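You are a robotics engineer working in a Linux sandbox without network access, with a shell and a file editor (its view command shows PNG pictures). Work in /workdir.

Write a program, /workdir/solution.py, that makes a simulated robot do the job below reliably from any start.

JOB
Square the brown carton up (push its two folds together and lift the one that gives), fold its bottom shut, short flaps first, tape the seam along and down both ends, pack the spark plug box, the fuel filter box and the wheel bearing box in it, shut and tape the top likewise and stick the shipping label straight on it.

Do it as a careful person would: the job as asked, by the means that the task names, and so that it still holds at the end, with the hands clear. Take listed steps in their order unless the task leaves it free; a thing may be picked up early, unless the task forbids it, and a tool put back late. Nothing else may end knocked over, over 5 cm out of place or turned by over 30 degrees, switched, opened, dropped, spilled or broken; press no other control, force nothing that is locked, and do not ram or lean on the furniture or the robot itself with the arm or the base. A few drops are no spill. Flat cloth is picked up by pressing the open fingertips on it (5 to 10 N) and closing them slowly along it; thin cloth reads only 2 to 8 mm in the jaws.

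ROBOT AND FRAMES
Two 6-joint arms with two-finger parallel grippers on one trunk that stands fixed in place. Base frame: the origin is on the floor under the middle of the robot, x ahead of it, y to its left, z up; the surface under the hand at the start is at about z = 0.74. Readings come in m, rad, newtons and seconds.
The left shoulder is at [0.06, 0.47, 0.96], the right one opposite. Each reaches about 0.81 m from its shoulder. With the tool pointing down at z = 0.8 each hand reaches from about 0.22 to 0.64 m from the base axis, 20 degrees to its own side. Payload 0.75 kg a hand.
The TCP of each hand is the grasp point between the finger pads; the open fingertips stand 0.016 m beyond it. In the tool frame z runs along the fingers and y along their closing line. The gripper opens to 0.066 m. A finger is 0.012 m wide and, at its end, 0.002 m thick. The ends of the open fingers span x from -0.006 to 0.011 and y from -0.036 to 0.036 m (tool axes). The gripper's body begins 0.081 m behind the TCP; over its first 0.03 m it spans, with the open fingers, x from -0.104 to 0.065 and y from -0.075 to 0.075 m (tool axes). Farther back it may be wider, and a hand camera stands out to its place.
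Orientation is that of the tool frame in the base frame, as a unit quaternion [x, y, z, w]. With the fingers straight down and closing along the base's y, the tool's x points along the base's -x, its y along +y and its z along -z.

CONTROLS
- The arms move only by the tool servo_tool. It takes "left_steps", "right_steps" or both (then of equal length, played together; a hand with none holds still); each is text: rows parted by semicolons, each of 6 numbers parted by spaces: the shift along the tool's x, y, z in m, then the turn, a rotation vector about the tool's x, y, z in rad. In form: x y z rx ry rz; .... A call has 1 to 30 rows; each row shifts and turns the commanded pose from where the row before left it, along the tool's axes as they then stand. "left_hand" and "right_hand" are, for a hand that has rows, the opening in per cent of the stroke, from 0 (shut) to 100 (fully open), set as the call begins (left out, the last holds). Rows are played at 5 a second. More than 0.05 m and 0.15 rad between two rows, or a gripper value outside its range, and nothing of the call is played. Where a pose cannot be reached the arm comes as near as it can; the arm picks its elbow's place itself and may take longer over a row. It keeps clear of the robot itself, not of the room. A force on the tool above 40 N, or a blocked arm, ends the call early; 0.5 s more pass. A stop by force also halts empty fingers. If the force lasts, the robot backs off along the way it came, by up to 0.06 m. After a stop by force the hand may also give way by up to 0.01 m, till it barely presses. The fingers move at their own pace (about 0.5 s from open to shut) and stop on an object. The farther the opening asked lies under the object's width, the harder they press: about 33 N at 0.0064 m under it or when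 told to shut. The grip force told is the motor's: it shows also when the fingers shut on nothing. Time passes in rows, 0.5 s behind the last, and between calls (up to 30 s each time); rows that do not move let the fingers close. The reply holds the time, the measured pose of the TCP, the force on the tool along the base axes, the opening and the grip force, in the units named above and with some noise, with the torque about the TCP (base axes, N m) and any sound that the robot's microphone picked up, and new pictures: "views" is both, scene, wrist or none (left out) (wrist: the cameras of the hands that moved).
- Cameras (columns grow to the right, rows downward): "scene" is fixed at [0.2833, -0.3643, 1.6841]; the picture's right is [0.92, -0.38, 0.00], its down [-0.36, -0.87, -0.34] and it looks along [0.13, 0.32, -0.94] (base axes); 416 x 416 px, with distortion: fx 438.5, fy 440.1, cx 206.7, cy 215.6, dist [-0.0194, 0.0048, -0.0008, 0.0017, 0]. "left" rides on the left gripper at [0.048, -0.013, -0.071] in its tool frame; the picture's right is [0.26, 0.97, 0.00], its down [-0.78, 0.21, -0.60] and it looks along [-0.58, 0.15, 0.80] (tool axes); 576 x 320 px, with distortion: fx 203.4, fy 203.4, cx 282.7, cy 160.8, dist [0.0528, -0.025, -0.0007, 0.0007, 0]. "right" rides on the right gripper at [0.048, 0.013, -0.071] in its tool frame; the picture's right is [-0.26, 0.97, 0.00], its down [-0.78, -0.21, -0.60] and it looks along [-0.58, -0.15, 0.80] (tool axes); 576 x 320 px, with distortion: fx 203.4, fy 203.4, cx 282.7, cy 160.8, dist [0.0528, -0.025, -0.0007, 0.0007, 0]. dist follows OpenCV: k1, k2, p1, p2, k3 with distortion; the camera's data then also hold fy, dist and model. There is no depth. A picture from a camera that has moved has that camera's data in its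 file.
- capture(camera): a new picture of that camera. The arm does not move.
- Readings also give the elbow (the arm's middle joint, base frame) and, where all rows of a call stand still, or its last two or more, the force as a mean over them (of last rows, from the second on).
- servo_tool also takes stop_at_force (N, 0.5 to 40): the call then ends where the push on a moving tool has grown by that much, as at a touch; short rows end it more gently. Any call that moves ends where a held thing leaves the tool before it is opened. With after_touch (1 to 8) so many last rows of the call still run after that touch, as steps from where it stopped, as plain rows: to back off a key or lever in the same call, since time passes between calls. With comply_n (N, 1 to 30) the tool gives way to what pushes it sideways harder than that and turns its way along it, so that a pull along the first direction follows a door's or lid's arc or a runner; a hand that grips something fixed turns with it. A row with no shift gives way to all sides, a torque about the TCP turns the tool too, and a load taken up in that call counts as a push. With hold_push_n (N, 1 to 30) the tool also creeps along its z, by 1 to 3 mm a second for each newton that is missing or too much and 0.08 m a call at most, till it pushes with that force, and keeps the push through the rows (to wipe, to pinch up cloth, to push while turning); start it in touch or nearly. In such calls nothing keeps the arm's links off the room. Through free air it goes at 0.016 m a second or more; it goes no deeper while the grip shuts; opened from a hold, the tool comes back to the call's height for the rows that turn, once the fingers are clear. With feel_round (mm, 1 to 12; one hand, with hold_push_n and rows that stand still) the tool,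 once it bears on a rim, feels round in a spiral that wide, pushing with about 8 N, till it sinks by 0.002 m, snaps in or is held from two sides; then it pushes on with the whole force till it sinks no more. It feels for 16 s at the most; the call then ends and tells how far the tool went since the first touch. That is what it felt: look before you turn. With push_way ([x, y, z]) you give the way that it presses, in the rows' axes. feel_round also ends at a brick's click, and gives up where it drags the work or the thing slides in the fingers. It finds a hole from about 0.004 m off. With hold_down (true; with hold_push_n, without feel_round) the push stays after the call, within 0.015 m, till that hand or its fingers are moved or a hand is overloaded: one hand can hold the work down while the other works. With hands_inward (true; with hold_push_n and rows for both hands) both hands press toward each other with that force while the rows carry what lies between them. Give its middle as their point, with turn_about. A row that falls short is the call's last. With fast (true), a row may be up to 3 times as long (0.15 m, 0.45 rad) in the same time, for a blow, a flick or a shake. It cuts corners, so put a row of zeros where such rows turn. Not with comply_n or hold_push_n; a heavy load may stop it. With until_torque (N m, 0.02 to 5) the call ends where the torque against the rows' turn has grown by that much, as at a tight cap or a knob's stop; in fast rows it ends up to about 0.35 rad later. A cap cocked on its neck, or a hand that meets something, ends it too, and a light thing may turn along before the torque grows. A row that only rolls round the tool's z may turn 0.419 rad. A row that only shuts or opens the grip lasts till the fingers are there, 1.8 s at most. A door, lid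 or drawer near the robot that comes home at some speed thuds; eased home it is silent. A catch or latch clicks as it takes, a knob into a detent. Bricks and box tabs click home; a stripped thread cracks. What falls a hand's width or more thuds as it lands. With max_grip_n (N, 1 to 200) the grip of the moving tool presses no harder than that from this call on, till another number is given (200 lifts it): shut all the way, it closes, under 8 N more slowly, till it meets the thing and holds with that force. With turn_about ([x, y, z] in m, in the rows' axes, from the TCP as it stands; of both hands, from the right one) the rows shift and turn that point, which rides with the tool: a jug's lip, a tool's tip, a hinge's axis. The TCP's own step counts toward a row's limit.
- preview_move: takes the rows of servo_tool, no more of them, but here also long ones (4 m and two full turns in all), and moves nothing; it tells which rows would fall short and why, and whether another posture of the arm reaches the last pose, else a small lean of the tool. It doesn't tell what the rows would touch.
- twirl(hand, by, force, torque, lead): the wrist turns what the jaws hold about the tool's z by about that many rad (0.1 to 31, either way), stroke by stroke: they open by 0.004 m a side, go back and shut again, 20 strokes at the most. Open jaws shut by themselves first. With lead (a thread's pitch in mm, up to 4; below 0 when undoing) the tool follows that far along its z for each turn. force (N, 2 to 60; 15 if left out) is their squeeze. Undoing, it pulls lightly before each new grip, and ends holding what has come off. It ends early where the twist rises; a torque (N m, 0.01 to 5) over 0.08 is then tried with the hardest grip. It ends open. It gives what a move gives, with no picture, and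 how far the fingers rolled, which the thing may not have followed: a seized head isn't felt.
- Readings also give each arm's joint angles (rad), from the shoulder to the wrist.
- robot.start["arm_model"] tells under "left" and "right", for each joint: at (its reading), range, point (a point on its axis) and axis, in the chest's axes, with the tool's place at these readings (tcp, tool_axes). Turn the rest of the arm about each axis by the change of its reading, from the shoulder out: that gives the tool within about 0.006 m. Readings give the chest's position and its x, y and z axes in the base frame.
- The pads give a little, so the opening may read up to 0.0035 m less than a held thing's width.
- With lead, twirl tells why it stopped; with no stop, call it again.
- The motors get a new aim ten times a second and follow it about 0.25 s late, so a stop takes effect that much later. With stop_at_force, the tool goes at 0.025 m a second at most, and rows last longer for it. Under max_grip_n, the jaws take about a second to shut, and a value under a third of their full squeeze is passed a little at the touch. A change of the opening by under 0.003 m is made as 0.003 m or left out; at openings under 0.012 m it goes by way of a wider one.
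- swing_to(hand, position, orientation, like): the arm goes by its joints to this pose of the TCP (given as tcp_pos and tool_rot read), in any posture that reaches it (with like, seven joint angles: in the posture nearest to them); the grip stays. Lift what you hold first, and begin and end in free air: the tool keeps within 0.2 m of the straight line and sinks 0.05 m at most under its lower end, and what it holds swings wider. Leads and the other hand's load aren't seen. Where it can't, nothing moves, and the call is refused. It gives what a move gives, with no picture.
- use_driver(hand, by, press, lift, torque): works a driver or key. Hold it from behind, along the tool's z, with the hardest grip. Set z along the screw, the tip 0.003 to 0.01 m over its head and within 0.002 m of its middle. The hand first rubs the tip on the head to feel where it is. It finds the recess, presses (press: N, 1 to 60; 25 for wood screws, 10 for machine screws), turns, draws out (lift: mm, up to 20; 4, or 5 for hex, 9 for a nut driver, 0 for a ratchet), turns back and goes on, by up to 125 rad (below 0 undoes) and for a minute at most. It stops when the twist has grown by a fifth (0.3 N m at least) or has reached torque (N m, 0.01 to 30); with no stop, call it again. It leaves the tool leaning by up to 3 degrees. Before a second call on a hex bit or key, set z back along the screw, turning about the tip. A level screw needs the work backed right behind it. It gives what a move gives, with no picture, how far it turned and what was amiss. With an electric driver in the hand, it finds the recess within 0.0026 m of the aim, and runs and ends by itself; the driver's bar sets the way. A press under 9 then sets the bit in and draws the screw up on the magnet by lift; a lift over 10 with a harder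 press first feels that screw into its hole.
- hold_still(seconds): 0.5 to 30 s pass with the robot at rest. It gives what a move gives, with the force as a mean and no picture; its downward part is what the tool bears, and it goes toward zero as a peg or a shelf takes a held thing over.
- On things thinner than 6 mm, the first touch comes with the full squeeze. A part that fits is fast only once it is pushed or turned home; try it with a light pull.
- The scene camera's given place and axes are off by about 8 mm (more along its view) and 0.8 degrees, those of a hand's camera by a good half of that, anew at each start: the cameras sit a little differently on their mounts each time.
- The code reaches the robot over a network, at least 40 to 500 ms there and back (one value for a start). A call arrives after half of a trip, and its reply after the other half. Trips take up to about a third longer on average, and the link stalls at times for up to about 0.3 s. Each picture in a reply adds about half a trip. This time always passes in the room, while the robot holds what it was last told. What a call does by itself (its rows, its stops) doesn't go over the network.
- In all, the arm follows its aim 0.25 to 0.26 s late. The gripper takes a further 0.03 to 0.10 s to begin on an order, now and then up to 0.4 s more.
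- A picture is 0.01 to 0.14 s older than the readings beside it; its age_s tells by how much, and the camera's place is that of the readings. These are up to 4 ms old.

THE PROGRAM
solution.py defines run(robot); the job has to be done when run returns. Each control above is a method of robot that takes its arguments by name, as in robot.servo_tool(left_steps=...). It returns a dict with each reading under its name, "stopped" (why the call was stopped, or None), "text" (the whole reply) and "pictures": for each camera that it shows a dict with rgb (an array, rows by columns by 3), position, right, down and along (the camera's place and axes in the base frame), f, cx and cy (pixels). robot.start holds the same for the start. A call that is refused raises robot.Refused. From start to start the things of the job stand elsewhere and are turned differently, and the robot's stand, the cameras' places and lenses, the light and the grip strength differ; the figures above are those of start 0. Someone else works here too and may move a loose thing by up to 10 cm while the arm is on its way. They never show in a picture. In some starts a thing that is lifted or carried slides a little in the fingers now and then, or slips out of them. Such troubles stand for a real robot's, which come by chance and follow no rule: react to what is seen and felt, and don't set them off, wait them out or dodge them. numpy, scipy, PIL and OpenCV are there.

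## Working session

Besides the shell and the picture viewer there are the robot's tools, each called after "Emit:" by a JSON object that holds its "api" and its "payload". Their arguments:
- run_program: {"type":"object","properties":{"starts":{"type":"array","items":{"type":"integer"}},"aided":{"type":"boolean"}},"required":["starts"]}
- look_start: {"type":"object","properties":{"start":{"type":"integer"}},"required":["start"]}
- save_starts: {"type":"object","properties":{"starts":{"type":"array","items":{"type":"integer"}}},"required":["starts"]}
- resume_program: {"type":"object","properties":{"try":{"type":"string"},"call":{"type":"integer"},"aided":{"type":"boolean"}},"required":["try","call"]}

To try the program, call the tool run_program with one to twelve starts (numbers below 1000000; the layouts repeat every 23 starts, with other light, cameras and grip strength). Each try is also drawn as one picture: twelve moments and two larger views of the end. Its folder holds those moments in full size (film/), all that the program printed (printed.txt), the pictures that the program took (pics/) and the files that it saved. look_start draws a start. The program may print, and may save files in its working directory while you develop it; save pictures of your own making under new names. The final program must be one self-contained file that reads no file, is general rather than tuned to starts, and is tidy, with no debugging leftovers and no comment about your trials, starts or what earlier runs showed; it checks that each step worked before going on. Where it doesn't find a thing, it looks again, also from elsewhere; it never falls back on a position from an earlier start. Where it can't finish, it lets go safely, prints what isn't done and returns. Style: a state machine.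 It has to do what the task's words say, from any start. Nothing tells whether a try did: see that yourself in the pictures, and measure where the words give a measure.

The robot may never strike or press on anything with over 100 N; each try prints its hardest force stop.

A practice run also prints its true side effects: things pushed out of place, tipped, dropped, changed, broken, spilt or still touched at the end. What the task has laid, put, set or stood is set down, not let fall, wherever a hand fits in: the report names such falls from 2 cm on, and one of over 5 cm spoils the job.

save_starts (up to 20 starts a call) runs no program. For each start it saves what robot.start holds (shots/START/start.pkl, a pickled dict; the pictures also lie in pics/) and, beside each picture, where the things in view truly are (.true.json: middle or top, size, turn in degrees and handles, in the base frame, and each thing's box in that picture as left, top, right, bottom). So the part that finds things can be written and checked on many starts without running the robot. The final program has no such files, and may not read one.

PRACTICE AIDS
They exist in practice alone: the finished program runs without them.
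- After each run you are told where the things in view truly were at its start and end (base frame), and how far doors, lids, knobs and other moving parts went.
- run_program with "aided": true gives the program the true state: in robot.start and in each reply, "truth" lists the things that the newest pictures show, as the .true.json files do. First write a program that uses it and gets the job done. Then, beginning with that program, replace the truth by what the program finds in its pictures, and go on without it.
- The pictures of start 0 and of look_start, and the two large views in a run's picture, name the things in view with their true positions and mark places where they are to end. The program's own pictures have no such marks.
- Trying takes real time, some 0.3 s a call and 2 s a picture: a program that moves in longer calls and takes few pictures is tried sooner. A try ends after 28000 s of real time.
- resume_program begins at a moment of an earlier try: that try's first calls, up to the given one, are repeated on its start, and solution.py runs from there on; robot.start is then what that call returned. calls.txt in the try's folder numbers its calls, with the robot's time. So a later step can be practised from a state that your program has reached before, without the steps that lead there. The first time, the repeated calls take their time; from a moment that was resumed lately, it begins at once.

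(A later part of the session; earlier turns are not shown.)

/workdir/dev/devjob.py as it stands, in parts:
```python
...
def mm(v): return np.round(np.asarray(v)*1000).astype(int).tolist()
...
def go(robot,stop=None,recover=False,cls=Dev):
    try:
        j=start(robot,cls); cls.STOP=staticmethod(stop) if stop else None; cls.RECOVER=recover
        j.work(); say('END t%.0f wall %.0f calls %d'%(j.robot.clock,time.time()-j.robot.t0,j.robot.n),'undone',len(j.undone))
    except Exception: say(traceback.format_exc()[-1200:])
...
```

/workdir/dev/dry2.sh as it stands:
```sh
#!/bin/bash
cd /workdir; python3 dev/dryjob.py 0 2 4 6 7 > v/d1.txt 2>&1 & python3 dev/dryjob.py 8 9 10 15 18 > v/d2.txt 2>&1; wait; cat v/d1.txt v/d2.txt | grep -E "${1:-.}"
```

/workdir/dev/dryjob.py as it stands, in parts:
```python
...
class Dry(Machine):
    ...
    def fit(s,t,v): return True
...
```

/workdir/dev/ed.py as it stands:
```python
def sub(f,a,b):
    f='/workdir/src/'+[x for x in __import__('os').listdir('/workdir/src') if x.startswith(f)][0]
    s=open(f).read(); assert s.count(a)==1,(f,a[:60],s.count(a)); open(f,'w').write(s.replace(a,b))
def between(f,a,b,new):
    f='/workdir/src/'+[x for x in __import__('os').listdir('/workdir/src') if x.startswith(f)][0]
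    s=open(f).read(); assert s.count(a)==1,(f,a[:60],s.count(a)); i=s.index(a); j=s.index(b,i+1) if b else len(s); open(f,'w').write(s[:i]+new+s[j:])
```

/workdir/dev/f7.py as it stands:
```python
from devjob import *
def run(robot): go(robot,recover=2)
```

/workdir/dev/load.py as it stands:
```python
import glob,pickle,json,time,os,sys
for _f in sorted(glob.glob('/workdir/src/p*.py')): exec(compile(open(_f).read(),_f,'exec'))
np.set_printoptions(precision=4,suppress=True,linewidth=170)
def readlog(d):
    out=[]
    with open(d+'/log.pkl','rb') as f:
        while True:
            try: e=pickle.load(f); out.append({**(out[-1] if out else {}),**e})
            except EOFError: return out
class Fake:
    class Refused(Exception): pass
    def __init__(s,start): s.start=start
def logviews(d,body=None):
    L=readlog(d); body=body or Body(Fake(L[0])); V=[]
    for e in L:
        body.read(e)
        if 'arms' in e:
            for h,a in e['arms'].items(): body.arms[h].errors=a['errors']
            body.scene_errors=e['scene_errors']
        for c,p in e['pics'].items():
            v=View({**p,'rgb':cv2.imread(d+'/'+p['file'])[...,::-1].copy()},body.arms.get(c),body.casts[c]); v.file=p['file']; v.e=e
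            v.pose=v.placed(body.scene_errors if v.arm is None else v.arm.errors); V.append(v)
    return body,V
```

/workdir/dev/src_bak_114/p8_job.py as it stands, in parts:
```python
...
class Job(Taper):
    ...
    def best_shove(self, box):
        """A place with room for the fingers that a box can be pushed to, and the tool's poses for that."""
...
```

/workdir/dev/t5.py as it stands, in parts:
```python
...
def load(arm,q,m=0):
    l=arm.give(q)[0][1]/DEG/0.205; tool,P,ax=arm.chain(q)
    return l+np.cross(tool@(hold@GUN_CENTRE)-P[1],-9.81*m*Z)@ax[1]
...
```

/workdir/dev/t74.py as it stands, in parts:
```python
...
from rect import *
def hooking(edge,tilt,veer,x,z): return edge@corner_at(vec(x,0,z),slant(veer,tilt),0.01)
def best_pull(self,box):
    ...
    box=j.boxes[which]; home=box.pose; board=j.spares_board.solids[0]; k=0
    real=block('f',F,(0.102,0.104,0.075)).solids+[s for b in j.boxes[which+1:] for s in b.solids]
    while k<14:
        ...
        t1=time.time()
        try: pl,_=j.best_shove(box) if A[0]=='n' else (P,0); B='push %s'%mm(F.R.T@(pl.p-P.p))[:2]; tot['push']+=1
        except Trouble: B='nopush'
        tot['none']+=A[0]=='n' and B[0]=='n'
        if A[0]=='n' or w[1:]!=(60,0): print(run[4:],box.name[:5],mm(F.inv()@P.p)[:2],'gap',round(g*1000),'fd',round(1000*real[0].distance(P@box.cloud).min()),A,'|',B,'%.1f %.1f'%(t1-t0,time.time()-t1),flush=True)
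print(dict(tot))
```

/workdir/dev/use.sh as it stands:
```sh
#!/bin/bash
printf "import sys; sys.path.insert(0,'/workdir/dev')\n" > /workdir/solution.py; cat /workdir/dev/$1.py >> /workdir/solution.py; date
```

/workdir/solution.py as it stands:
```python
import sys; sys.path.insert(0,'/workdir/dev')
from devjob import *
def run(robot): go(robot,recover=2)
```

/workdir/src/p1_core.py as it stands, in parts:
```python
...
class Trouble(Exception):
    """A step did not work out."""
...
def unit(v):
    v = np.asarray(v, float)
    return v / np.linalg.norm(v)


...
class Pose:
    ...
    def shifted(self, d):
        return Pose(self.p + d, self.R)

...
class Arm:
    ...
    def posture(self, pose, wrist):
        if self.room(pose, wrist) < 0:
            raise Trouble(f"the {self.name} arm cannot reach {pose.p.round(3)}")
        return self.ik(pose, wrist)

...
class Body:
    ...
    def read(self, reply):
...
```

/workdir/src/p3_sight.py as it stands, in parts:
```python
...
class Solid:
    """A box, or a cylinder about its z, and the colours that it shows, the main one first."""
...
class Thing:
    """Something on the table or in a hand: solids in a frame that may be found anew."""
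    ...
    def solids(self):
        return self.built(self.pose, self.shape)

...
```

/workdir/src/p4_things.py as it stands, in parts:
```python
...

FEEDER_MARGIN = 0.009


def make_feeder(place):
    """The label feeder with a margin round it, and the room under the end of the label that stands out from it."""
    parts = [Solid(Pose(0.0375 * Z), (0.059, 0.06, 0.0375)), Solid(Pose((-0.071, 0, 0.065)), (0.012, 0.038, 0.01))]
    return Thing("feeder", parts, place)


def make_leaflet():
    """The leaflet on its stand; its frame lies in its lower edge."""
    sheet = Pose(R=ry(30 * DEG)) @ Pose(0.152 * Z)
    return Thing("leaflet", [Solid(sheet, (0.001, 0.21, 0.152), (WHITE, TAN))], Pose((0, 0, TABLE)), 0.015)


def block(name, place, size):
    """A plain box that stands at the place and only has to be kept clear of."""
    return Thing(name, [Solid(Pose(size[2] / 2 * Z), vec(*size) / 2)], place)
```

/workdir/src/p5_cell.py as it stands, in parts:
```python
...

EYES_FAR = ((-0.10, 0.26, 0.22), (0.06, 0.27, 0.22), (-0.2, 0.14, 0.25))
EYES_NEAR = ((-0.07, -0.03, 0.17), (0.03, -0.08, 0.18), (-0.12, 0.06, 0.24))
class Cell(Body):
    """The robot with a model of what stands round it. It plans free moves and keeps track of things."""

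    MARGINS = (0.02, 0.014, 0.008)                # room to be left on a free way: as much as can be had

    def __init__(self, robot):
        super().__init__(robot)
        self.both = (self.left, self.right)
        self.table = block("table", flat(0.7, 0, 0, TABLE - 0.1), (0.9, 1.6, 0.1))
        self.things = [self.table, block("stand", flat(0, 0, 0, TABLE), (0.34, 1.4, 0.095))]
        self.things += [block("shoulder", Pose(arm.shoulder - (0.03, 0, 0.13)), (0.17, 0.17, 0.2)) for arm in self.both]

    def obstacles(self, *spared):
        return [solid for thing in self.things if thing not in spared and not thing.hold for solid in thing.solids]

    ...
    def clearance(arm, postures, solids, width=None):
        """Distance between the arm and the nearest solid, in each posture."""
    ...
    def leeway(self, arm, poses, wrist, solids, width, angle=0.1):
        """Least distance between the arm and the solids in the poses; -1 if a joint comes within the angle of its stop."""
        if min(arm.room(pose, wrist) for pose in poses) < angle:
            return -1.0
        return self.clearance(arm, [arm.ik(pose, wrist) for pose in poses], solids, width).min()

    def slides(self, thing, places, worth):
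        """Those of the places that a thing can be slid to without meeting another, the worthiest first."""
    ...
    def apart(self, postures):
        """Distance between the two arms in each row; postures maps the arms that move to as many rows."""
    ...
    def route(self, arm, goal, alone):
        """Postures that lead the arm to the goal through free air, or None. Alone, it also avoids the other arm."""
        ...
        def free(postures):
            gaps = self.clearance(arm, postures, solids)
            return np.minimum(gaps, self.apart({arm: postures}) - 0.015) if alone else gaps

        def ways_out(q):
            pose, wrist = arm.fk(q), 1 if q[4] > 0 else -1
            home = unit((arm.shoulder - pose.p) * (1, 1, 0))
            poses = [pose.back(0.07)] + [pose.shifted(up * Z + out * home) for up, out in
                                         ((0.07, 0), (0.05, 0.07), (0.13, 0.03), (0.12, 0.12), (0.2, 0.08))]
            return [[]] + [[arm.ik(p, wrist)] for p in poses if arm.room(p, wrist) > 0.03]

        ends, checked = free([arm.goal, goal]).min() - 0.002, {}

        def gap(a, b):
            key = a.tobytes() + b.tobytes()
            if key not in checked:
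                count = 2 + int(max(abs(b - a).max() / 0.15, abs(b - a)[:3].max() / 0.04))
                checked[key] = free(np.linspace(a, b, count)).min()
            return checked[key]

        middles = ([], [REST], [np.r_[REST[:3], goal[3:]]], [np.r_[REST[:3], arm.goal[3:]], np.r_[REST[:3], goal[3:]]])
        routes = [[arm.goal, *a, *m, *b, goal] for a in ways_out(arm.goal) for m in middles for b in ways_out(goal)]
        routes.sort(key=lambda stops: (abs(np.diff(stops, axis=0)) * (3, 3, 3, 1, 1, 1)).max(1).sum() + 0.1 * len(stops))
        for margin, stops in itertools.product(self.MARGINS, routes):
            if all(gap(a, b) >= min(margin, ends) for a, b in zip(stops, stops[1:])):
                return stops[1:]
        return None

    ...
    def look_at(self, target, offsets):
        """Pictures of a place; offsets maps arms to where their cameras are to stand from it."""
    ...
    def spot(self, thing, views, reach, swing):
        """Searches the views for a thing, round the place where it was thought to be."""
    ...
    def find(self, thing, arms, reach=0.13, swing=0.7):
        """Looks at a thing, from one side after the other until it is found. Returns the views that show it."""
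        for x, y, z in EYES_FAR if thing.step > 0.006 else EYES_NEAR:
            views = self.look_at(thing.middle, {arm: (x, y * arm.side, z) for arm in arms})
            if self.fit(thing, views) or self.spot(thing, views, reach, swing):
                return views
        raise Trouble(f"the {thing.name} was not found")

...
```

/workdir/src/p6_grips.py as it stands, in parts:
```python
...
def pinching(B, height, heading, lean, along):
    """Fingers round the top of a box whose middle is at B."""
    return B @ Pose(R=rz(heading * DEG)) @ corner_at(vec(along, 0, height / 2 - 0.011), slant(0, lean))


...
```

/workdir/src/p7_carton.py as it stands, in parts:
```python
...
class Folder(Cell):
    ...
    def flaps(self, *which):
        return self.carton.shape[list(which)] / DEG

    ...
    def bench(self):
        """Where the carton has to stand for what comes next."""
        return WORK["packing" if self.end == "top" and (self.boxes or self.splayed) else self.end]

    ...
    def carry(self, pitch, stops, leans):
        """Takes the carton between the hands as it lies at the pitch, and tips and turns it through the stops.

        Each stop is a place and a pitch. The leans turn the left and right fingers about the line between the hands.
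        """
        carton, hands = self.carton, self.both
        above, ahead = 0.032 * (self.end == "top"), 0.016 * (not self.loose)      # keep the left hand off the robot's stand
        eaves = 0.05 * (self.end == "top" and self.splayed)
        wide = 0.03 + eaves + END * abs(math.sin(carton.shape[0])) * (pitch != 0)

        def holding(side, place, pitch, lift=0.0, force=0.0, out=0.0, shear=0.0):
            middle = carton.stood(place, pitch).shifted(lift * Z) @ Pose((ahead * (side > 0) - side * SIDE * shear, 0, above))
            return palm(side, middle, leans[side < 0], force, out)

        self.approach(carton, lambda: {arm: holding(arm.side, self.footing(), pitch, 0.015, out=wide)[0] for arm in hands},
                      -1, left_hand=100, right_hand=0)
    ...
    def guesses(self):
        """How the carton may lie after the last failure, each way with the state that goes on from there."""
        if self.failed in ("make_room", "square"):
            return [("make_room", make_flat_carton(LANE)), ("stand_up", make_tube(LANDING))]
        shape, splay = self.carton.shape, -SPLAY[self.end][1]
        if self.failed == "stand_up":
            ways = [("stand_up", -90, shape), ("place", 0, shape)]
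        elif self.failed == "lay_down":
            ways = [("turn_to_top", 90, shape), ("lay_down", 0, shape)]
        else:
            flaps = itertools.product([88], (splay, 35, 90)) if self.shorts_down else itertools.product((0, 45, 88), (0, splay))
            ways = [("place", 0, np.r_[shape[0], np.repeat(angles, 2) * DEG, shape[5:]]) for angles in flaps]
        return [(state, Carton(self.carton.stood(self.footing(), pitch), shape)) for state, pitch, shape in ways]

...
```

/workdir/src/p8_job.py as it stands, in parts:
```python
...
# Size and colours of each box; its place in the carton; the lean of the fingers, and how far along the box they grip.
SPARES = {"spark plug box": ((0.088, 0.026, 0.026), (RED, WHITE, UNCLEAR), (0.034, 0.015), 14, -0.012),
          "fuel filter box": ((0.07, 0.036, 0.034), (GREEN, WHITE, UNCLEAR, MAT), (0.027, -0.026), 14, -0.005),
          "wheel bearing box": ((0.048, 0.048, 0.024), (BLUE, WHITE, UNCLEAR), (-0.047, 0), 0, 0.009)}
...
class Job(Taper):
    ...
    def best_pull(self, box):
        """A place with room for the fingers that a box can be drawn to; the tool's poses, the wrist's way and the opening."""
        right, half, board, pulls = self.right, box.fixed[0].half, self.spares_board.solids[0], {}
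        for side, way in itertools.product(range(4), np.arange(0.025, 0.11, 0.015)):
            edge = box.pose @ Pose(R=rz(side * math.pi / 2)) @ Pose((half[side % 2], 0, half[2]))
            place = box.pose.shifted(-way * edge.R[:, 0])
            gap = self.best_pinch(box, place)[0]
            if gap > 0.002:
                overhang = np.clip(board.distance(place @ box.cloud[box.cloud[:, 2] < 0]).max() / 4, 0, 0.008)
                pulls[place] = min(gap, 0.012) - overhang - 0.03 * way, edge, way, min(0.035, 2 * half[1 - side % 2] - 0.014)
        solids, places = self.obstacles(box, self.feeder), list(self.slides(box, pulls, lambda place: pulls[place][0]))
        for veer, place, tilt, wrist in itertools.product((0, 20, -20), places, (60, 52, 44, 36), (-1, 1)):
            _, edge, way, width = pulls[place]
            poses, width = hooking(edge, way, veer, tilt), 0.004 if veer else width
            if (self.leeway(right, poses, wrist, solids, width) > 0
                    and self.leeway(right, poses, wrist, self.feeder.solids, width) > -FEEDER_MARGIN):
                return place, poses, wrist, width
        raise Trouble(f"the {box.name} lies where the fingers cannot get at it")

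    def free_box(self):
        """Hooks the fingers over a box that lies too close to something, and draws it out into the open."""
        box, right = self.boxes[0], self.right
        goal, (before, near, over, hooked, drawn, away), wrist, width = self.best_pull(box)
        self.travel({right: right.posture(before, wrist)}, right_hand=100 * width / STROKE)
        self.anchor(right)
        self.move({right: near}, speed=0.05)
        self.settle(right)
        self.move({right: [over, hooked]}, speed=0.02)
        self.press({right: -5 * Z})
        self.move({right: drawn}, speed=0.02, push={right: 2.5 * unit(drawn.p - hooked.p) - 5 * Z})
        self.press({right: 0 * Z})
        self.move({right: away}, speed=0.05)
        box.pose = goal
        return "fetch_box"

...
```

```bash
cd /workdir/dev; python3 - <<'E'
from ed import *
sub('p8','(0.034, 0.015), 14','(0.031, 0.015), 14')
sub('p8','(0.027, -0.026), 14','(0.0215, -0.026), 14')
between('p4','FEEDER_MARGIN = 0.009','def make_leaflet','''def make_feeder(place):
    """The label feeder, and the room over the end of the label that stands out from it."""
    parts = [Solid(Pose((0.004, 0, 0.0375)), (0.055, 0.06, 0.0375)), Solid(Pose((-0.057, 0, 0.085)), (0.028, 0.04, 0.01))]
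    return Thing("feeder", parts, place)


''')
between('p8','        solids, places = self.obstacles(box, self.feeder)','        raise Trouble(f"the {box.name} lies where','''        solids, places = self.obstacles(box), list(self.slides(box, pulls, lambda place: pulls[place][0]))
        for least, veer, place, tilt, wrist in itertools.product((0.002, -0.005), (0, 20, -20), places, (60, 52, 44, 36), (-1, 1)):
            _, edge, way, width = pulls[place]
            poses, width = hooking(edge, way, veer, tilt), 0.004 if veer else width
            if self.leeway(right, poses, wrist, solids, width) > least and self.leeway(right, poses[:1], wrist, solids, width) > 0.006:
                return place, poses, wrist, width
''')
sub('p8','''        goal, (before, near,''','''        self.find(box, [right])
        goal, (before, near,''')
between('p5','        ends, checked = free(','        middles = (','''        ends, checked = np.array([arm.goal, goal]), {}
        tightness = free(ends) - 0.002

        def gap(a, b):
            """The least room between two postures; near an end of the way, as little as there is at that end will do."""
            key = a.tobytes() + b.tobytes()
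            if key not in checked:
                postures = np.linspace(a, b, 2 + int(max(abs(b - a).max() / 0.15, abs(b - a)[:3].max() / 0.04)))
                gaps, enough = free(postures), tightness + 0.01 * cdist(postures * SWEEP, ends * SWEEP, "chebyshev")
                checked[key] = gaps[gaps < enough.min(1)].min(initial=1)
            return checked[key]

''')
sub('p5','* (3, 3, 3, 1, 1, 1)).max(1)','* SWEEP).max(1)')
sub('p5','gap(a, b) >= min(margin, ends)','gap(a, b) >= margin')
sub('p5','''EYES_FAR = (''','''SWEEP = vec(3, 3, 3, 1, 1, 1)                     # how much each joint moves the hand
EYES_FAR = (''')
sub('p7','''        return WORK["packing" if self.end == "top" and (self.boxes or self.splayed) else self.end]''',
'''        packing = self.end == "top" and (self.boxes or self.flaps(LEFT, RIGHT).min() < 15)
        return WORK["packing" if packing else self.end]''')
sub('p7','''eaves = 0.05 * (self.end == "top" and self.splayed)''','''eaves = 0.056 * max(0.0, -sin(self.flaps(LEFT, RIGHT).min())) * (self.end == "top")''')
sub('p7','''            flaps = itertools.product([88], (splay, 35, 90)) if self.shorts_down else itertools.product((0, 45, 88), (0, splay))
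            ways = [("place", 0, np.r_[shape[0], np.repeat(angles, 2) * DEG, shape[5:]]) for angles in flaps]
''','''            shorts, longs = ([88], (splay, -5, 40, 90)) if self.shorts_down else ((0, 45, 88), (0, splay))
            ways = [("place", 0, np.r_[shape[0], vec(*angles) * DEG, shape[5:]])
                    for angles in itertools.product(shorts, shorts, longs, longs) if self.shorts_down or angles[2] == angles[3]]
''')
s=open('t74.py').read()
a=s.index('def hooking'); b=s.index('rng=np')
s=s[:a]+'''def best_pull(j,box):
    place,P,wrist,w=j.best_pull(box); r=j.right; r.width=w
    if j.route(r,r.ik(P[0],wrist),True) is None: raise Trouble('NO ROUTE')
    return place,(wrist,round(math.acos(-P[0].R[2,2])/DEG),int(w<0.005),mm(j.leeway(r,P,wrist,j.obstacles(box),w)))
'''+s[b:]
s=s.replace("pl,_=j.best_shove(box) if A[0]=='n' else (P,0)","pl=P").replace("w[1:]!=(60,0)","w[2] or w[3]<2").replace("block('f',F,(0.102,0.104,0.075)).solids","j.feeder.solids[:1]")
open('t74.py','w').write(s)
E
(timeout 550 python3 t74.py 1 108_start26 108_start28 108_start31 107_start0 107_start6 107_start9 107_start10 > /tmp/a.txt 2>&1 &  timeout 550 python3 t74.py 2 108_start34 108_start38 108_start39 107_start4 116_start82 107_start19 > /tmp/b.txt 2>&1; wait); cat /tmp/a.txt /tmp/b.txt | sed 's/| push .0, 0.//' | cut -c1-130
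```

```text
start26 fuel  [-96, 19] gap -8 fd 26 nopull the fuel filter box lies where the fingers cannot get at it  1.1 0.0
start26 fuel  [-86, -46] gap -9 fd 15 pull [-70, 5] w(-1, 60, 1, 1)  1.0 0.0
start26 wheel [-90, 13] gap -9 fd 14 pull [-25, -1] w(-1, 60, 0, 1)  1.3 0.0
start28 fuel  [-92, -78] gap -8 fd 21 pull [-85, 7] w(-1, 60, 1, 6)  0.4 0.0
start28 fuel  [-71, -70] gap -15 fd 5 nopull the fuel filter box lies where the fingers cannot get at it  0.2 0.0
start28 fuel  [-86, -44] gap -10 fd 14 pull [-85, 7] w(-1, 60, 0, -4)  0.6 0.0
start28 fuel  [-99, 5] gap -8 fd 25 nopull the fuel filter box lies where the fingers cannot get at it  0.9 0.0
start28 fuel  [-104, 45] gap -6 fd 34 pull [5, 40] w(-1, 52, 1, 4)  0.4 0.0
start31 fuel  [-83, 10] gap -8 fd 9 nopull the fuel filter box lies where the fingers cannot get at it  0.9 0.0
start31 fuel  [-91, -19] gap -8 fd 19 pull [-70, 5] w(-1, 52, 0, -5)  1.1 0.0
start31 wheel [-84, 14] gap -10 fd 8 pull [-40, 2] w(-1, 60, 0, -4)  1.7 0.0
start0 fuel  [-82, -56] gap -9 fd 11 nopull the fuel filter box lies where the fingers cannot get at it  0.7 0.0
start0 fuel  [-99, -60] gap -9 fd 29 pull [-70, 2] w(-1, 60, 1, 3)  0.7 0.0
start6 fuel  [-87, -3] gap -8 fd 12 pull [-54, 10] w(-1, 60, 1, -3)  0.8 0.0
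start6 fuel  [-123, 9] gap -6 fd 52 nopull the fuel filter box lies where the fingers cannot get at it  0.3 0.0
start6 fuel  [-74, -57] gap -13 fd 7 nopull the fuel filter box lies where the fingers cannot get at it  1.1 0.0
start9 fuel  [-70, -78] gap -16 fd 5 nopull the fuel filter box lies where the fingers cannot get at it  0.3 0.0
start9 fuel  [-78, -78] gap -14 fd 9 pull [-100, -1] w(-1, 52, 1, 4)  0.4 0.0
start10 fuel  [-115, 9] gap -8 fd 40 pull [-39, -7] w(-1, 60, 1, 7)  0.5 0.0
start10 fuel  [-104, -64] gap -9 fd 35 nopull the fuel filter box lies where the fingers cannot get at it  0.9 0.0
start10 fuel  [-77, -57] gap -16 fd 8 nopull the fuel filter box lies where the fingers cannot get at it  0.6 0.0
start10 fuel  [-82, -39] gap -9 fd 12 nopull the fuel filter box lies where the fingers cannot get at it  0.4 0.0
start10 wheel [-91, 49] gap -10 fd 15 pull [-1, 40] w(-1, 52, 1, 2)  1.5 0.0
start10 wheel [-83, 50] gap -10 fd 8 pull [8, 54] w(-1, 52, 1, 2)  2.1 0.0
{'all': 294, 'cramped': 55, 'pull': 44, 'push': 55, 'none': 0}
start34 fuel  [-75, -62] gap -12 fd 7 nopull the fuel filter box lies where the fingers cannot get at it  1.0 0.0
start34 wheel [-86, 58] gap -9 fd 9 pull [-40, -3] w(-1, 60, 0, -4)  1.7 0.0
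start39 fuel  [-92, 16] gap -8 fd 22 nopull the fuel filter box lies where the fingers cannot get at it  1.0 0.0
start4 fuel  [-95, -62] gap -9 fd 26 pull [-70, -3] w(-1, 60, 1, -1)  0.9 0.0
start4 fuel  [-85, -21] gap -13 fd 10 pull [-84, 15] w(-1, 60, 1, -3)  1.1 0.0
start4 fuel  [-87, -76] gap -10 fd 14 nopull the fuel filter box lies where the fingers cannot get at it  0.8 0.0
start4 wheel [-87, 70] gap -1 fd 12 pull [0, 25] w(-1, 44, 1, 10)  1.3 0.0
start82 fuel  [-80, -56] gap -15 fd 10 nopull the fuel filter box lies where the fingers cannot get at it  0.9 0.0
start82 wheel [-87, 35] gap -9 fd 8 pull [-54, 10] w(-1, 60, 0, -4)  1.3 0.0
start82 wheel [-92, 19] gap -3 fd 13 pull [-25, 5] w(-1, 60, 1, 3)  0.8 0.0
start82 wheel [-88, 54] gap -9 fd 13 pull [-25, 1] w(-1, 60, 0, 1)  1.3 0.0
start82 wheel [-88, 44] gap -9 fd 11 pull [-7, 85] w(-1, 52, 1, 2)  1.0 0.0
start19 fuel  [-92, -12] gap -8 fd 19 pull [-69, 9] w(-1, 60, 0, 1)  1.0 0.0
{'all': 252, 'cramped': 49, 'pull': 45, 'push': 49, 'none': 0}
```

```bash
cd /workdir/dev; python3 - <<'E'
from ed import *
sub('p4','Solid(Pose((-0.057, 0, 0.085)), (0.028, 0.04, 0.01))','Solid(Pose((-0.057, 0, 0.078)), (0.027, 0.039, 0.007))')
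sub('p4','and the room over the end of the label that stands out from it','and some room round the end of the label that stands out from it')
sub('p8','(0.002, -0.005), (0, 20, -20)','(0.002, -0.006), (0, 20, -20)')
E
(timeout 550 python3 t74.py 1 108_start26 108_start28 108_start31 107_start0 107_start6 107_start9 107_start10 > /tmp/a.txt 2>&1 &  timeout 550 python3 t74.py 2 108_start34 108_start38 108_start39 107_start4 116_start82 107_start19 > /tmp/b.txt 2>&1; wait); cat /tmp/a.txt /tmp/b.txt | grep -E "nopull|all" | cut -c1-60
sed -i 's/if len(s.boxes)==2 and not getattr(s,.shoved.,0):/if GAP and len(s.boxes)==2 and not getattr(s,"shoved",0):/; s/^GAP=.*/GAP=0/' f15.py; ./use.sh f15
```

```text
start26 fuel  [-96, 19] gap -7 fd 26 nopull the fuel filter 
start28 fuel  [-71, -70] gap -15 fd 5 nopull the fuel filter
start28 fuel  [-99, 5] gap -7 fd 25 nopull the fuel filter b
start31 fuel  [-83, 10] gap -8 fd 9 nopull the fuel filter b
start6 fuel  [-123, 9] gap -7 fd 52 nopull the fuel filter b
start6 fuel  [-74, -57] gap -13 fd 7 nopull the fuel filter 
start9 fuel  [-70, -78] gap -16 fd 5 nopull the fuel filter 
start10 fuel  [-104, -64] gap -6 fd 35 nopull the fuel filte
start10 fuel  [-77, -57] gap -16 fd 8 nopull the fuel filter
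start10 fuel  [-82, -39] gap -8 fd 12 nopull the fuel filter
{'all': 294, 'cramped': 54, 'pull': 44, 'push': 54, 'none': 
start39 fuel  [-92, 16] gap -7 fd 22 nopull the fuel filter 
{'all': 252, 'cramped': 48, 'pull': 47, 'push': 48, 'none': 
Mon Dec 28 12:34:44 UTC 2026
```

Emit:
{"api": "resume_program", "payload": {"try": "116_start82", "call": 357, "aided": true}}

```text
start 82: the program ran to its end; ended at 674 s after 55 calls; force stops 0; side effects: pk bearing is still touched; picture: runs/117_start82/film.png
truly, at the start (base frame, m): spark plug box middle [0.35, -0.306, 0.759], turned -93.0 degrees; brown carton inside top [0.389, 0.096, 0.818], turned -94.0 degrees; fuel filter box middle [0.424, -0.334, 0.763], turned -93.0 degrees; wheel bearing box middle [0.434, -0.224, 0.758], turned -93.0 degrees; shipping label middle [0.555, -0.305, 0.821], turned -93.0 degrees; brown carton front bottom flap middle [0.344, 0.1, 0.742], turned to 0.0 degrees (shut 90.0, open 0.0); brown carton left bottom flap middle [0.351, 0.135, 0.748], turned to 0.0 degrees (shut 90.0, open 0.0); brown carton back bottom flap middle [0.333, -0.05, 0.751], turned to 0.0 degrees (shut 90.0, open 0.0); brown carton left wall middle [0.436, 0.128, 0.748], turned to 2.0 degrees (shut 90.0, open 0.0); brown carton back wall middle [0.421, -0.056, 0.751], turned to 178.0 degrees (shut 90.0, open 0.0); brown carton left top flap middle [0.52, 0.121, 0.748], turned to 0.0 degrees (shut 90.0, open 0.0); brown carton front top flap middle [0.522, 0.086, 0.742], turned to 0.0 degrees (shut 90.0, open 0.0); brown carton back top flap middle [0.51, -0.063, 0.751], turned to 0.0 degrees (shut 90.0, open 0.0); spares board middle [0.476, -0.281, 0.743], turned -93.0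 degrees; label feeder middle [0.581, -0.306, 0.783], turned -93.0 degrees
truly, at the end (base frame, m): brown carton middle [0.309, 0.086, 0.792], turned 22.0 degrees; spark plug box middle [0.365, 0.04, 0.76], turned -157.0 degrees; brown carton inside top [0.338, 0.015, 0.748], turned 22.0 degrees; fuel filter box middle [0.369, -0.001, 0.763], turned 22.0 degrees; wheel bearing box middle [0.477, -0.295, 0.798], turned -92.0 degrees; shipping label middle [0.556, -0.305, 0.821], turned -93.0 degrees; spares board middle [0.476, -0.281, 0.743], turned -93.0 degrees; label feeder middle [0.582, -0.306, 0.783], turned -93.0 degrees; brown carton back top flap middle [0.385, -0.086, 0.859], turned to -65.0 degrees (shut 90.0, open 0.0); brown carton back wall middle [0.372, -0.054, 0.792], turned to 92.0 degrees (shut 90.0, open 0.0); brown carton front top flap middle [0.296, 0.118, 0.86], turned to -63.8 degrees (shut 90.0, open 0.0); brown carton back bottom flap middle [0.358, -0.019, 0.742], turned to 90.2 degrees (shut 90.0, open 0.0); brown carton right top flap middle [0.444, 0.059, 0.877], turned to 0.1 degrees (shut 90.0, open 0.0); washing tub middle [0.67, -0.565, 0.79], turned 180.0 degrees; brown carton left top flap middle [0.238, -0.026, 0.877], turned to 0.6 degrees (shut 90.0, open 0.0); beige work shorts middle [0.685, -0.562, 0.777], its own corners (two of the hem, then the upper outer ends) [[0.696, -0.514, 0.745], [0.578, -0.519, 0.745], [0.564, -0.628, 0.747], [0.714, -0.654, 0.747]], the middle of its top edge [0.609, -0.583, 0.745], 18% lying open
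truly, parts that move: brown carton front bottom flap turns from 90 (shut) to 0 (open) degrees: 0 at the start, -42.5 to 90.3 on the way, 90.2 at the end; brown carton left bottom flap turns from 90 (shut) to 0 (open) degrees: 0 at the start, 0 to 153.7 on the way, 89.9 at the end; brown carton back bottom flap turns from 90 (shut) to 0 (open) degrees: 0 at the start, -45.9 to 90.3 on the way, 90.2 at the end; brown carton left wall turns from 90 (shut) to 0 (open) degrees: 2 at the start, 2 to 135 on the way, 88 at the end; brown carton back wall turns from 90 (shut) to 0 (open) degrees: 178 at the start, 45 to 178 on the way, 92 at the end; brown carton left top flap turns from 90 (shut) to 0 (open) degrees: 0 at the start, 0 to 0.6 on the way, 0.6 at the end; brown carton front top flap turns from 90 (shut) to 0 (open) degrees: 0 at the start, -113.6 to 2.4 on the way, -63.8 at the end; brown carton back top flap turns from 90 (shut) to 0 (open) degrees: 0 at the start, -115.5 to 1.7 on the way, -65 at the end
In free_box: the wheel bearing box lies where the fingers cannot get at it.
In pack: no free way was found for an arm.
Not done: pack the wheel bearing box; shut and tape its top; stick the label straight on it.
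```

```bash
cd /workdir; cut -c1-200 runs/117_start82/log.txt; cd dev; python3 - <<'E'
from rect import *
j,n=pickle.load(open(sorted(glob.glob('/workdir/runs/117_start82/ck_*_pack.pkl'))[0],'rb')); r=j.right; box=j.boxes[0]
print(j.along, {t.name[:6]:mm(j.clearance(r,[r.goal],t.solids))[0] for t in j.things if not t.hold})
x,y=SPARES[box.name][2]; g=r.posture(j.carton.pose @ Pose((x / 2 - 0.02, y / 2 - 0.01, 0.11 + 0.012))@pinching(Pose(),0.024,0,0,j.along),1)
print(np.round(r.goal,2),np.round(g,2),{t.name[:6]:mm(j.clearance(r,[g],t.solids))[0] for t in j.things if not t.hold},j.apart({r:[g]}))
p=r.target; home=unit((r.shoulder - p.p) * (1, 1, 0))
for up,out in ((0.07, 0), (0.05, 0.07), (0.13, 0.03), (0.12, 0.12), (0.2, 0.08)):
    q=r.ik(p.shifted(up*Z+out*home),1); print(up,out,mm(j.clearance(r,np.linspace(r.goal,q,8),j.obstacles())))
E
```

```text
RESUMED (np.float64(0.0), '116_start82', 'ck_357_fetch_box.pkl')
== fetch_box top call 357 t587
 360 fit wheel  NO v2 0.00/65 d33,1.5 [464, -238, 758] h-4.1 TRUE [495, -296, 758] y-91
 360 fit wheel  ok v2 0.68/25 d15,0.4 [505, -292, 758] h-4.6 TRUE [495, -296, 758] y-91
== free_box top call 361 t592
 362 fit wheel  ok v1 0.70/23 d4,0.1 [501, -293, 758] h-4.7 TRUE [495, -296, 758] y-91
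TROUBLE free_box top call 362 the wheel bearing box lies where the fingers cannot get at it ['p8_job.py", line 280, in free_box', 'p8_job.py", line 274, in best_pull']
TRUE [340, 16, 792] h22.1 s2.1 Bb90 Bt-65 Ft-64 Lb90
== fetch_box top call 371 t607
 374 fit wheel  ok v2 0.69/59 d3,2.9 [498, -292, 758] h-1.7 TRUE [495, -296, 758] y-91
== free_box top call 375 t615
 378 fit wheel  ok v2 0.74/62 d0,0.4 [498, -292, 758] h-1.4 TRUE [495, -296, 758] y-91
pull [-55, 1, 0] z [ 0.87 -0.02 -0.5 ] (-1, np.float64(0.034))
== fetch_box top call 386 t639
 389 fit wheel  NO v2 0.23/83 d1,0.7 [442, -291, 758] h-2.1 TRUE [477, -296, 758] y-92
 389 fit wheel  ok v2 0.67/48 d4,2.3 [482, -292, 758] h88.2 TRUE [477, -296, 758] y-92
 397 fit wheel  NO v2 0.80/5 d1,0.3 [481, -292, 758] h87.9 TRUE [477, -296, 758] y-92
 400 fit wheel  ok v2 0.82/93 d1,0.2 [480, -292, 758] h87.9 TRUE [477, -296, 758] y-92
 404 fit wheel  NO v2 0.80/5 d0,0.5 [481, -292, 758] h87.4 TRUE [477, -296, 758] y-92
== pack top call 409 t672
TROUBLE pack top call 409 no free way was found for an arm ['p8_job.py", line 302, in pack', 'p5_cell.py", line 203, in approach', 'p5_cell.py", line 103, in travel']
walls 2 Bb90 Bt-65 Ft-64
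END t672 wall 74 calls 412 undone 3
0.009 {'table': 46, 'stand': 100, 'should': 100, 'board': 40, 'carton': 100, 'tub': 66, 'leafle': 100, 'tape g': 100, 'label': 11, 'spark ': 100, 'fuel f': 100, 'feeder': 7}
[ 0.39  0.51  1.68  0.04  0.96 -2.7 ] [1.05 0.65 1.01 0.03 1.49 0.68] {'table': 100, 'stand': 100, 'should': 100, 'board': 100, 'carton': 39, 'tub': 100, 'leafle': 100, 'tape g': 100, 'label': 100, 'spark ': 100, 'fuel f': 100, 'feeder': 100} [0.1]
0.07 0 [7, -3, -1, 1, -5, 5, 15, 25]
0.05 0.07 [7, 3, 11, 20, 29, 38, 48, 58]
0.13 0.03 [7, -2, -1, 12, 31, 50, 69, 88]
0.12 0.12 [7, 7, 21, 39, 61, 79, 85, 97]
0.2 0.08 [7, 0, 17, 48, 79, 100, 100, 100]
```

```bash
cd /workdir/dev; python3 - <<'E'
from ed import *
sub('p5','MARGINS = (0.02, 0.014, 0.008)                #','MARGINS = (0.02, 0.014, 0.008, 0.002)         #')
sub('p5','((0.07, 0), (0.05, 0.07), (0.13, 0.03), (0.12, 0.12), (0.2, 0.08))','((0.07, 0), (0.02, 0.06), (0.05, 0.07), (0.13, 0.03), (0.12, 0.12), (0.2, 0.08))')
sub('p5','''        for x, y, z in EYES_FAR if thing.step > 0.006 else EYES_NEAR:
            views = self.look_at(thing.middle, {arm: (x, y * arm.side, z) for arm in arms})
            if self.fit(thing, views) or self.spot(thing, views, reach, swing):
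''','''        eyes = EYES_FAR if thing.step > 0.006 else EYES_NEAR
        for x, y, z in eyes:
            views = self.look_at(thing.middle, {arm: (x, y * arm.side, z) for arm in arms})
            if len(views) == 1 and (x, y, z) != eyes[-1]:
                continue
            if self.fit(thing, views) or self.spot(thing, views, reach, swing):
''')
sub('p8','places, (60, 52, 44, 36), (-1, 1))','places, (52, 44, 60, 36), (-1, 1))')
E
grep -h " v1 " ../runs/116_*/log.txt ../runs/108_*/log.txt | cut -c1-120 | head; timeout 560 ./dry2.sh "^[0-9]|rouble|In " 2>&1 | tail -30 | cut -c1-200; ./use.sh f15
```

```text
0: t786 p129 d0 nip0; 2: t783 p129 d0 nip0; 4: t788 p129 d0 nip-20; 6: t783 p129 d0 nip0; 7: t784 p129 d0 nip0; 
8: t784 p129 d0 nip30; 9: t784 p129 d0 nip0; 10: t789 p129 d0 nip0; 15: t802 p135 d1 nip0; 18: t782 p129 d0 nip-10; 
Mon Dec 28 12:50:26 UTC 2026
```

Emit:
{"api": "resume_program", "payload": {"try": "116_start82", "call": 357, "aided": true}}

```text
start 82: the program ran to its end; ended at 668 s after 54 calls; force stops 0; side effects: none; picture: runs/118_start82/film.png
truly, at the start (base frame, m): spark plug box middle [0.35, -0.306, 0.759], turned -93.0 degrees; brown carton inside top [0.389, 0.096, 0.818], turned -94.0 degrees; fuel filter box middle [0.424, -0.334, 0.763], turned -93.0 degrees; wheel bearing box middle [0.434, -0.224, 0.758], turned -93.0 degrees; shipping label middle [0.555, -0.305, 0.821], turned -93.0 degrees; brown carton front bottom flap middle [0.344, 0.1, 0.742], turned to 0.0 degrees (shut 90.0, open 0.0); brown carton left bottom flap middle [0.351, 0.135, 0.748], turned to 0.0 degrees (shut 90.0, open 0.0); brown carton back bottom flap middle [0.333, -0.05, 0.751], turned to 0.0 degrees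 (shut 90.0, open 0.0); brown carton left wall middle [0.436, 0.128, 0.748], turned to 2.0 degrees (shut 90.0, open 0.0); brown carton back wall middle [0.421, -0.056, 0.751], turned to 178.0 degrees (shut 90.0, open 0.0); brown carton left top flap middle [0.52, 0.121, 0.748], turned to 0.0 degrees (shut 90.0, open 0.0); brown carton front top flap middle [0.522, 0.086, 0.742], turned to 0.0 degrees (shut 90.0, open 0.0); brown carton back top flap middle [0.51, -0.063, 0.751], turned to 0.0 degrees (shut 90.0, open 0.0); spares board middle [0.476, -0.281, 0.743], turned -93.0 degrees; label feeder middle [0.581, -0.306, 0.783], turned -93.0 degrees
truly, at the end (base frame, m): brown carton middle [0.309, 0.086, 0.792], turned 22.0 degrees; spark plug box middle [0.365, 0.04, 0.76], turned -157.0 degrees; brown carton inside top [0.338, 0.015, 0.748], turned 22.0 degrees; fuel filter box middle [0.369, -0.001, 0.763], turned 22.0 degrees; wheel bearing box middle [0.298, -0.002, 0.759], turned -67.0 degrees; shipping label middle [0.556, -0.305, 0.821], turned -92.0 degrees; brown carton left top flap middle [0.238, -0.026, 0.877], turned to 0.6 degrees (shut 90.0, open 0.0); brown carton back top flap middle [0.385, -0.086, 0.859], turned to -65.0 degrees (shut 90.0, open 0.0); brown carton front top flap middle [0.296, 0.118, 0.86], turned to -63.8 degrees (shut 90.0, open 0.0); brown carton right top flap middle [0.444, 0.059, 0.877], turned to 0.1 degrees (shut 90.0, open 0.0); brown carton back wall middle [0.372, -0.054, 0.792], turned to 92.0 degrees (shut 90.0, open 0.0); brown carton left wall middle [0.237, -0.026, 0.792], turned to 88.0 degrees (shut 90.0, open 0.0); brown carton left bottom flap middle [0.272, -0.011, 0.746], turned to 89.9 degrees (shut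 90.0, open 0.0); brown carton back bottom flap middle [0.358, -0.019, 0.742], turned to 90.2 degrees (shut 90.0, open 0.0); brown carton front bottom flap middle [0.324, 0.051, 0.742], turned to 90.2 degrees (shut 90.0, open 0.0); brown carton right wall middle [0.444, 0.058, 0.792], turned to 88.0 degrees (shut 90.0, open 0.0)
truly, parts that move: brown carton front bottom flap turns from 90 (shut) to 0 (open) degrees: 0 at the start, 0 to 90.2 on the way, 90.2 at the end; brown carton left bottom flap turns from 90 (shut) to 0 (open) degrees: 0 at the start, 0 to 89.9 on the way, 89.9 at the end; brown carton back bottom flap turns from 90 (shut) to 0 (open) degrees: 0 at the start, 0 to 90.2 on the way, 90.2 at the end; brown carton left wall turns from 90 (shut) to 0 (open) degrees: 2 at the start, 2 to 88 on the way, 88 at the end; brown carton back wall turns from 90 (shut) to 0 (open) degrees: 178 at the start, 92 to 178 on the way, 92 at the end; brown carton left top flap turns from 90 (shut) to 0 (open) degrees: 0 at the start, 0 to 0.6 on the way, 0.6 at the end; brown carton front top flap turns from 90 (shut) to 0 (open) degrees: 0 at the start, -63.8 to 0 on the way, -63.8 at the end; brown carton back top flap turns from 90 (shut) to 0 (open) degrees: 0 at the start, -65 to 0 on the way, -65 at the end
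Not done: shut and tape its top; stick the label straight on it.
```

```bash
cd /workdir/dev; cat > f16.py <<'E'
from devjob import *
def run(robot): go(robot,lambda s:s.state=='fetch_gun',recover=4)
E
./use.sh f16; ls ../runs/116_start70/ck_4*
```

```text
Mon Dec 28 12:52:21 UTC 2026
../runs/116_start70/ck_402_pack.pkl
../runs/116_start70/ck_416_fold_short.pkl
../runs/116_start70/ck_416_place.pkl
../runs/116_start70/ck_440_fold_long.pkl
../runs/116_start70/ck_460_find_carton.pkl
../runs/116_start70/ck_465_place.pkl
../runs/116_start70/ck_485_place.pkl
```

Emit:
{"api": "resume_program", "payload": {"try": "116_start70", "call": 460, "aided": true}}

```text
start 70: the program ran to its end; ended at 975 s after 163 calls; force stops 5, the hardest at 40 N; side effects: none; picture: runs/119_start70/film.png
truly, at the start (base frame, m): spark plug box middle [0.282, -0.351, 0.759], turned -91.0 degrees; brown carton inside top [0.346, 0.067, 0.818], turned -93.0 degrees; fuel filter box middle [0.357, -0.377, 0.763], turned -91.0 degrees; wheel bearing box middle [0.363, -0.267, 0.758], turned -91.0 degrees; shipping label middle [0.488, -0.343, 0.821], turned -91.0 degrees; brown carton back bottom flap middle [0.293, -0.08, 0.751], turned to 0.0 degrees (shut 90.0, open 0.0); brown carton front bottom flap middle [0.302, 0.07, 0.742], turned to 0.0 degrees (shut 90.0, open 0.0); brown carton back wall middle [0.382, -0.085, 0.751], turned to 178.0 degrees (shut 90.0, open 0.0); brown carton left bottom flap middle [0.307, 0.105, 0.748], turned to 0.0 degrees (shut 90.0, open 0.0); brown carton left wall middle [0.392, 0.1, 0.748], turned to 2.0 degrees (shut 90.0, open 0.0); brown carton back top flap middle [0.471, -0.09, 0.751], turned to 0.0 degrees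 (shut 90.0, open 0.0); brown carton front top flap middle [0.479, 0.06, 0.742], turned to 0.0 degrees (shut 90.0, open 0.0); brown carton left top flap middle [0.477, 0.095, 0.748], turned to 0.0 degrees (shut 90.0, open 0.0); spares board middle [0.408, -0.322, 0.743], turned -91.0 degrees; label feeder middle [0.514, -0.343, 0.783], turned -91.0 degrees; red tape gun middle [0.449, 0.31, 0.775], turned 5.0 degrees
truly, at the end (base frame, m): brown carton middle [0.315, 0.096, 0.792], turned 24.0 degrees; spark plug box middle [0.372, 0.052, 0.76], turned -153.0 degrees; brown carton inside top [0.346, 0.026, 0.748], turned 24.0 degrees; fuel filter box middle [0.387, 0.013, 0.763], turned -156.0 degrees; shipping label middle [0.487, -0.343, 0.821], turned -91.0 degrees; spares board middle [0.408, -0.322, 0.743], turned -91.0 degrees; red tape gun middle [0.444, 0.312, 0.775], turned 3.0 degrees; label feeder middle [0.513, -0.343, 0.783], turned -91.0 degrees; tape gun board middle [0.45, 0.309, 0.743], turned -85.0 degrees
truly, parts that move: brown carton back bottom flap turns from 90 (shut) to 0 (open) degrees: 0 at the start, -40.5 to 90.3 on the way, 90 at the end; brown carton front bottom flap turns from 90 (shut) to 0 (open) degrees: 0 at the start, -42.1 to 90.3 on the way, 90 at the end; brown carton back wall turns from 90 (shut) to 0 (open) degrees: 178 at the start, 45 to 178 on the way, 92.5 at the end; brown carton left bottom flap turns from 90 (shut) to 0 (open) degrees: 0 at the start, 0 to 154.5 on the way, 89.8 at the end; brown carton left wall turns from 90 (shut) to 0 (open) degrees: 2 at the start, 2 to 135 on the way, 87.5 at the end; brown carton back top flap turns from 90 (shut) to 0 (open) degrees: 0 at the start, -114.1 to 2.9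 on the way, -16.5 at the end; brown carton front top flap turns from 90 (shut) to 0 (open) degrees: 0 at the start, -114.6 to 32.9 on the way, 6.7 at the end; brown carton left top flap turns from 90 (shut) to 0 (open) degrees: 0 at the start, 0 to 153 on the way, 88.3 at the end
In fold_long: the move was stopped: stopped in row 18 (left hand): the force on the tool passed its limit at 40 N (the readings are from after the stop); the commanded pose is now the measured one.
In fold_long: the move was stopped: stopped in row 18 (left hand): the force on the tool passed its limit at 40 N (the readings are from after the stop); the commanded pose is now the measured one.
In fold_long: the move was stopped: stopped in row 19 (left hand): the force on the tool passed its limit at 40 N (the readings are from after the stop); the commanded pose is now the measured one.
Giving up after 4 tries at fold_long.
Not done: shut and tape its top; stick the label straight on it.
```

```bash
cd /workdir/dev; python3 - <<'E'
from ed import *
sub('p8','(0.0215, -0.026), 14','(0.0205, -0.026), 14')
E
sed -i 's/recover=2/recover=6/' f7.py; ./use.sh f7
```

```text
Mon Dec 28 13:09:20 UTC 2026
```

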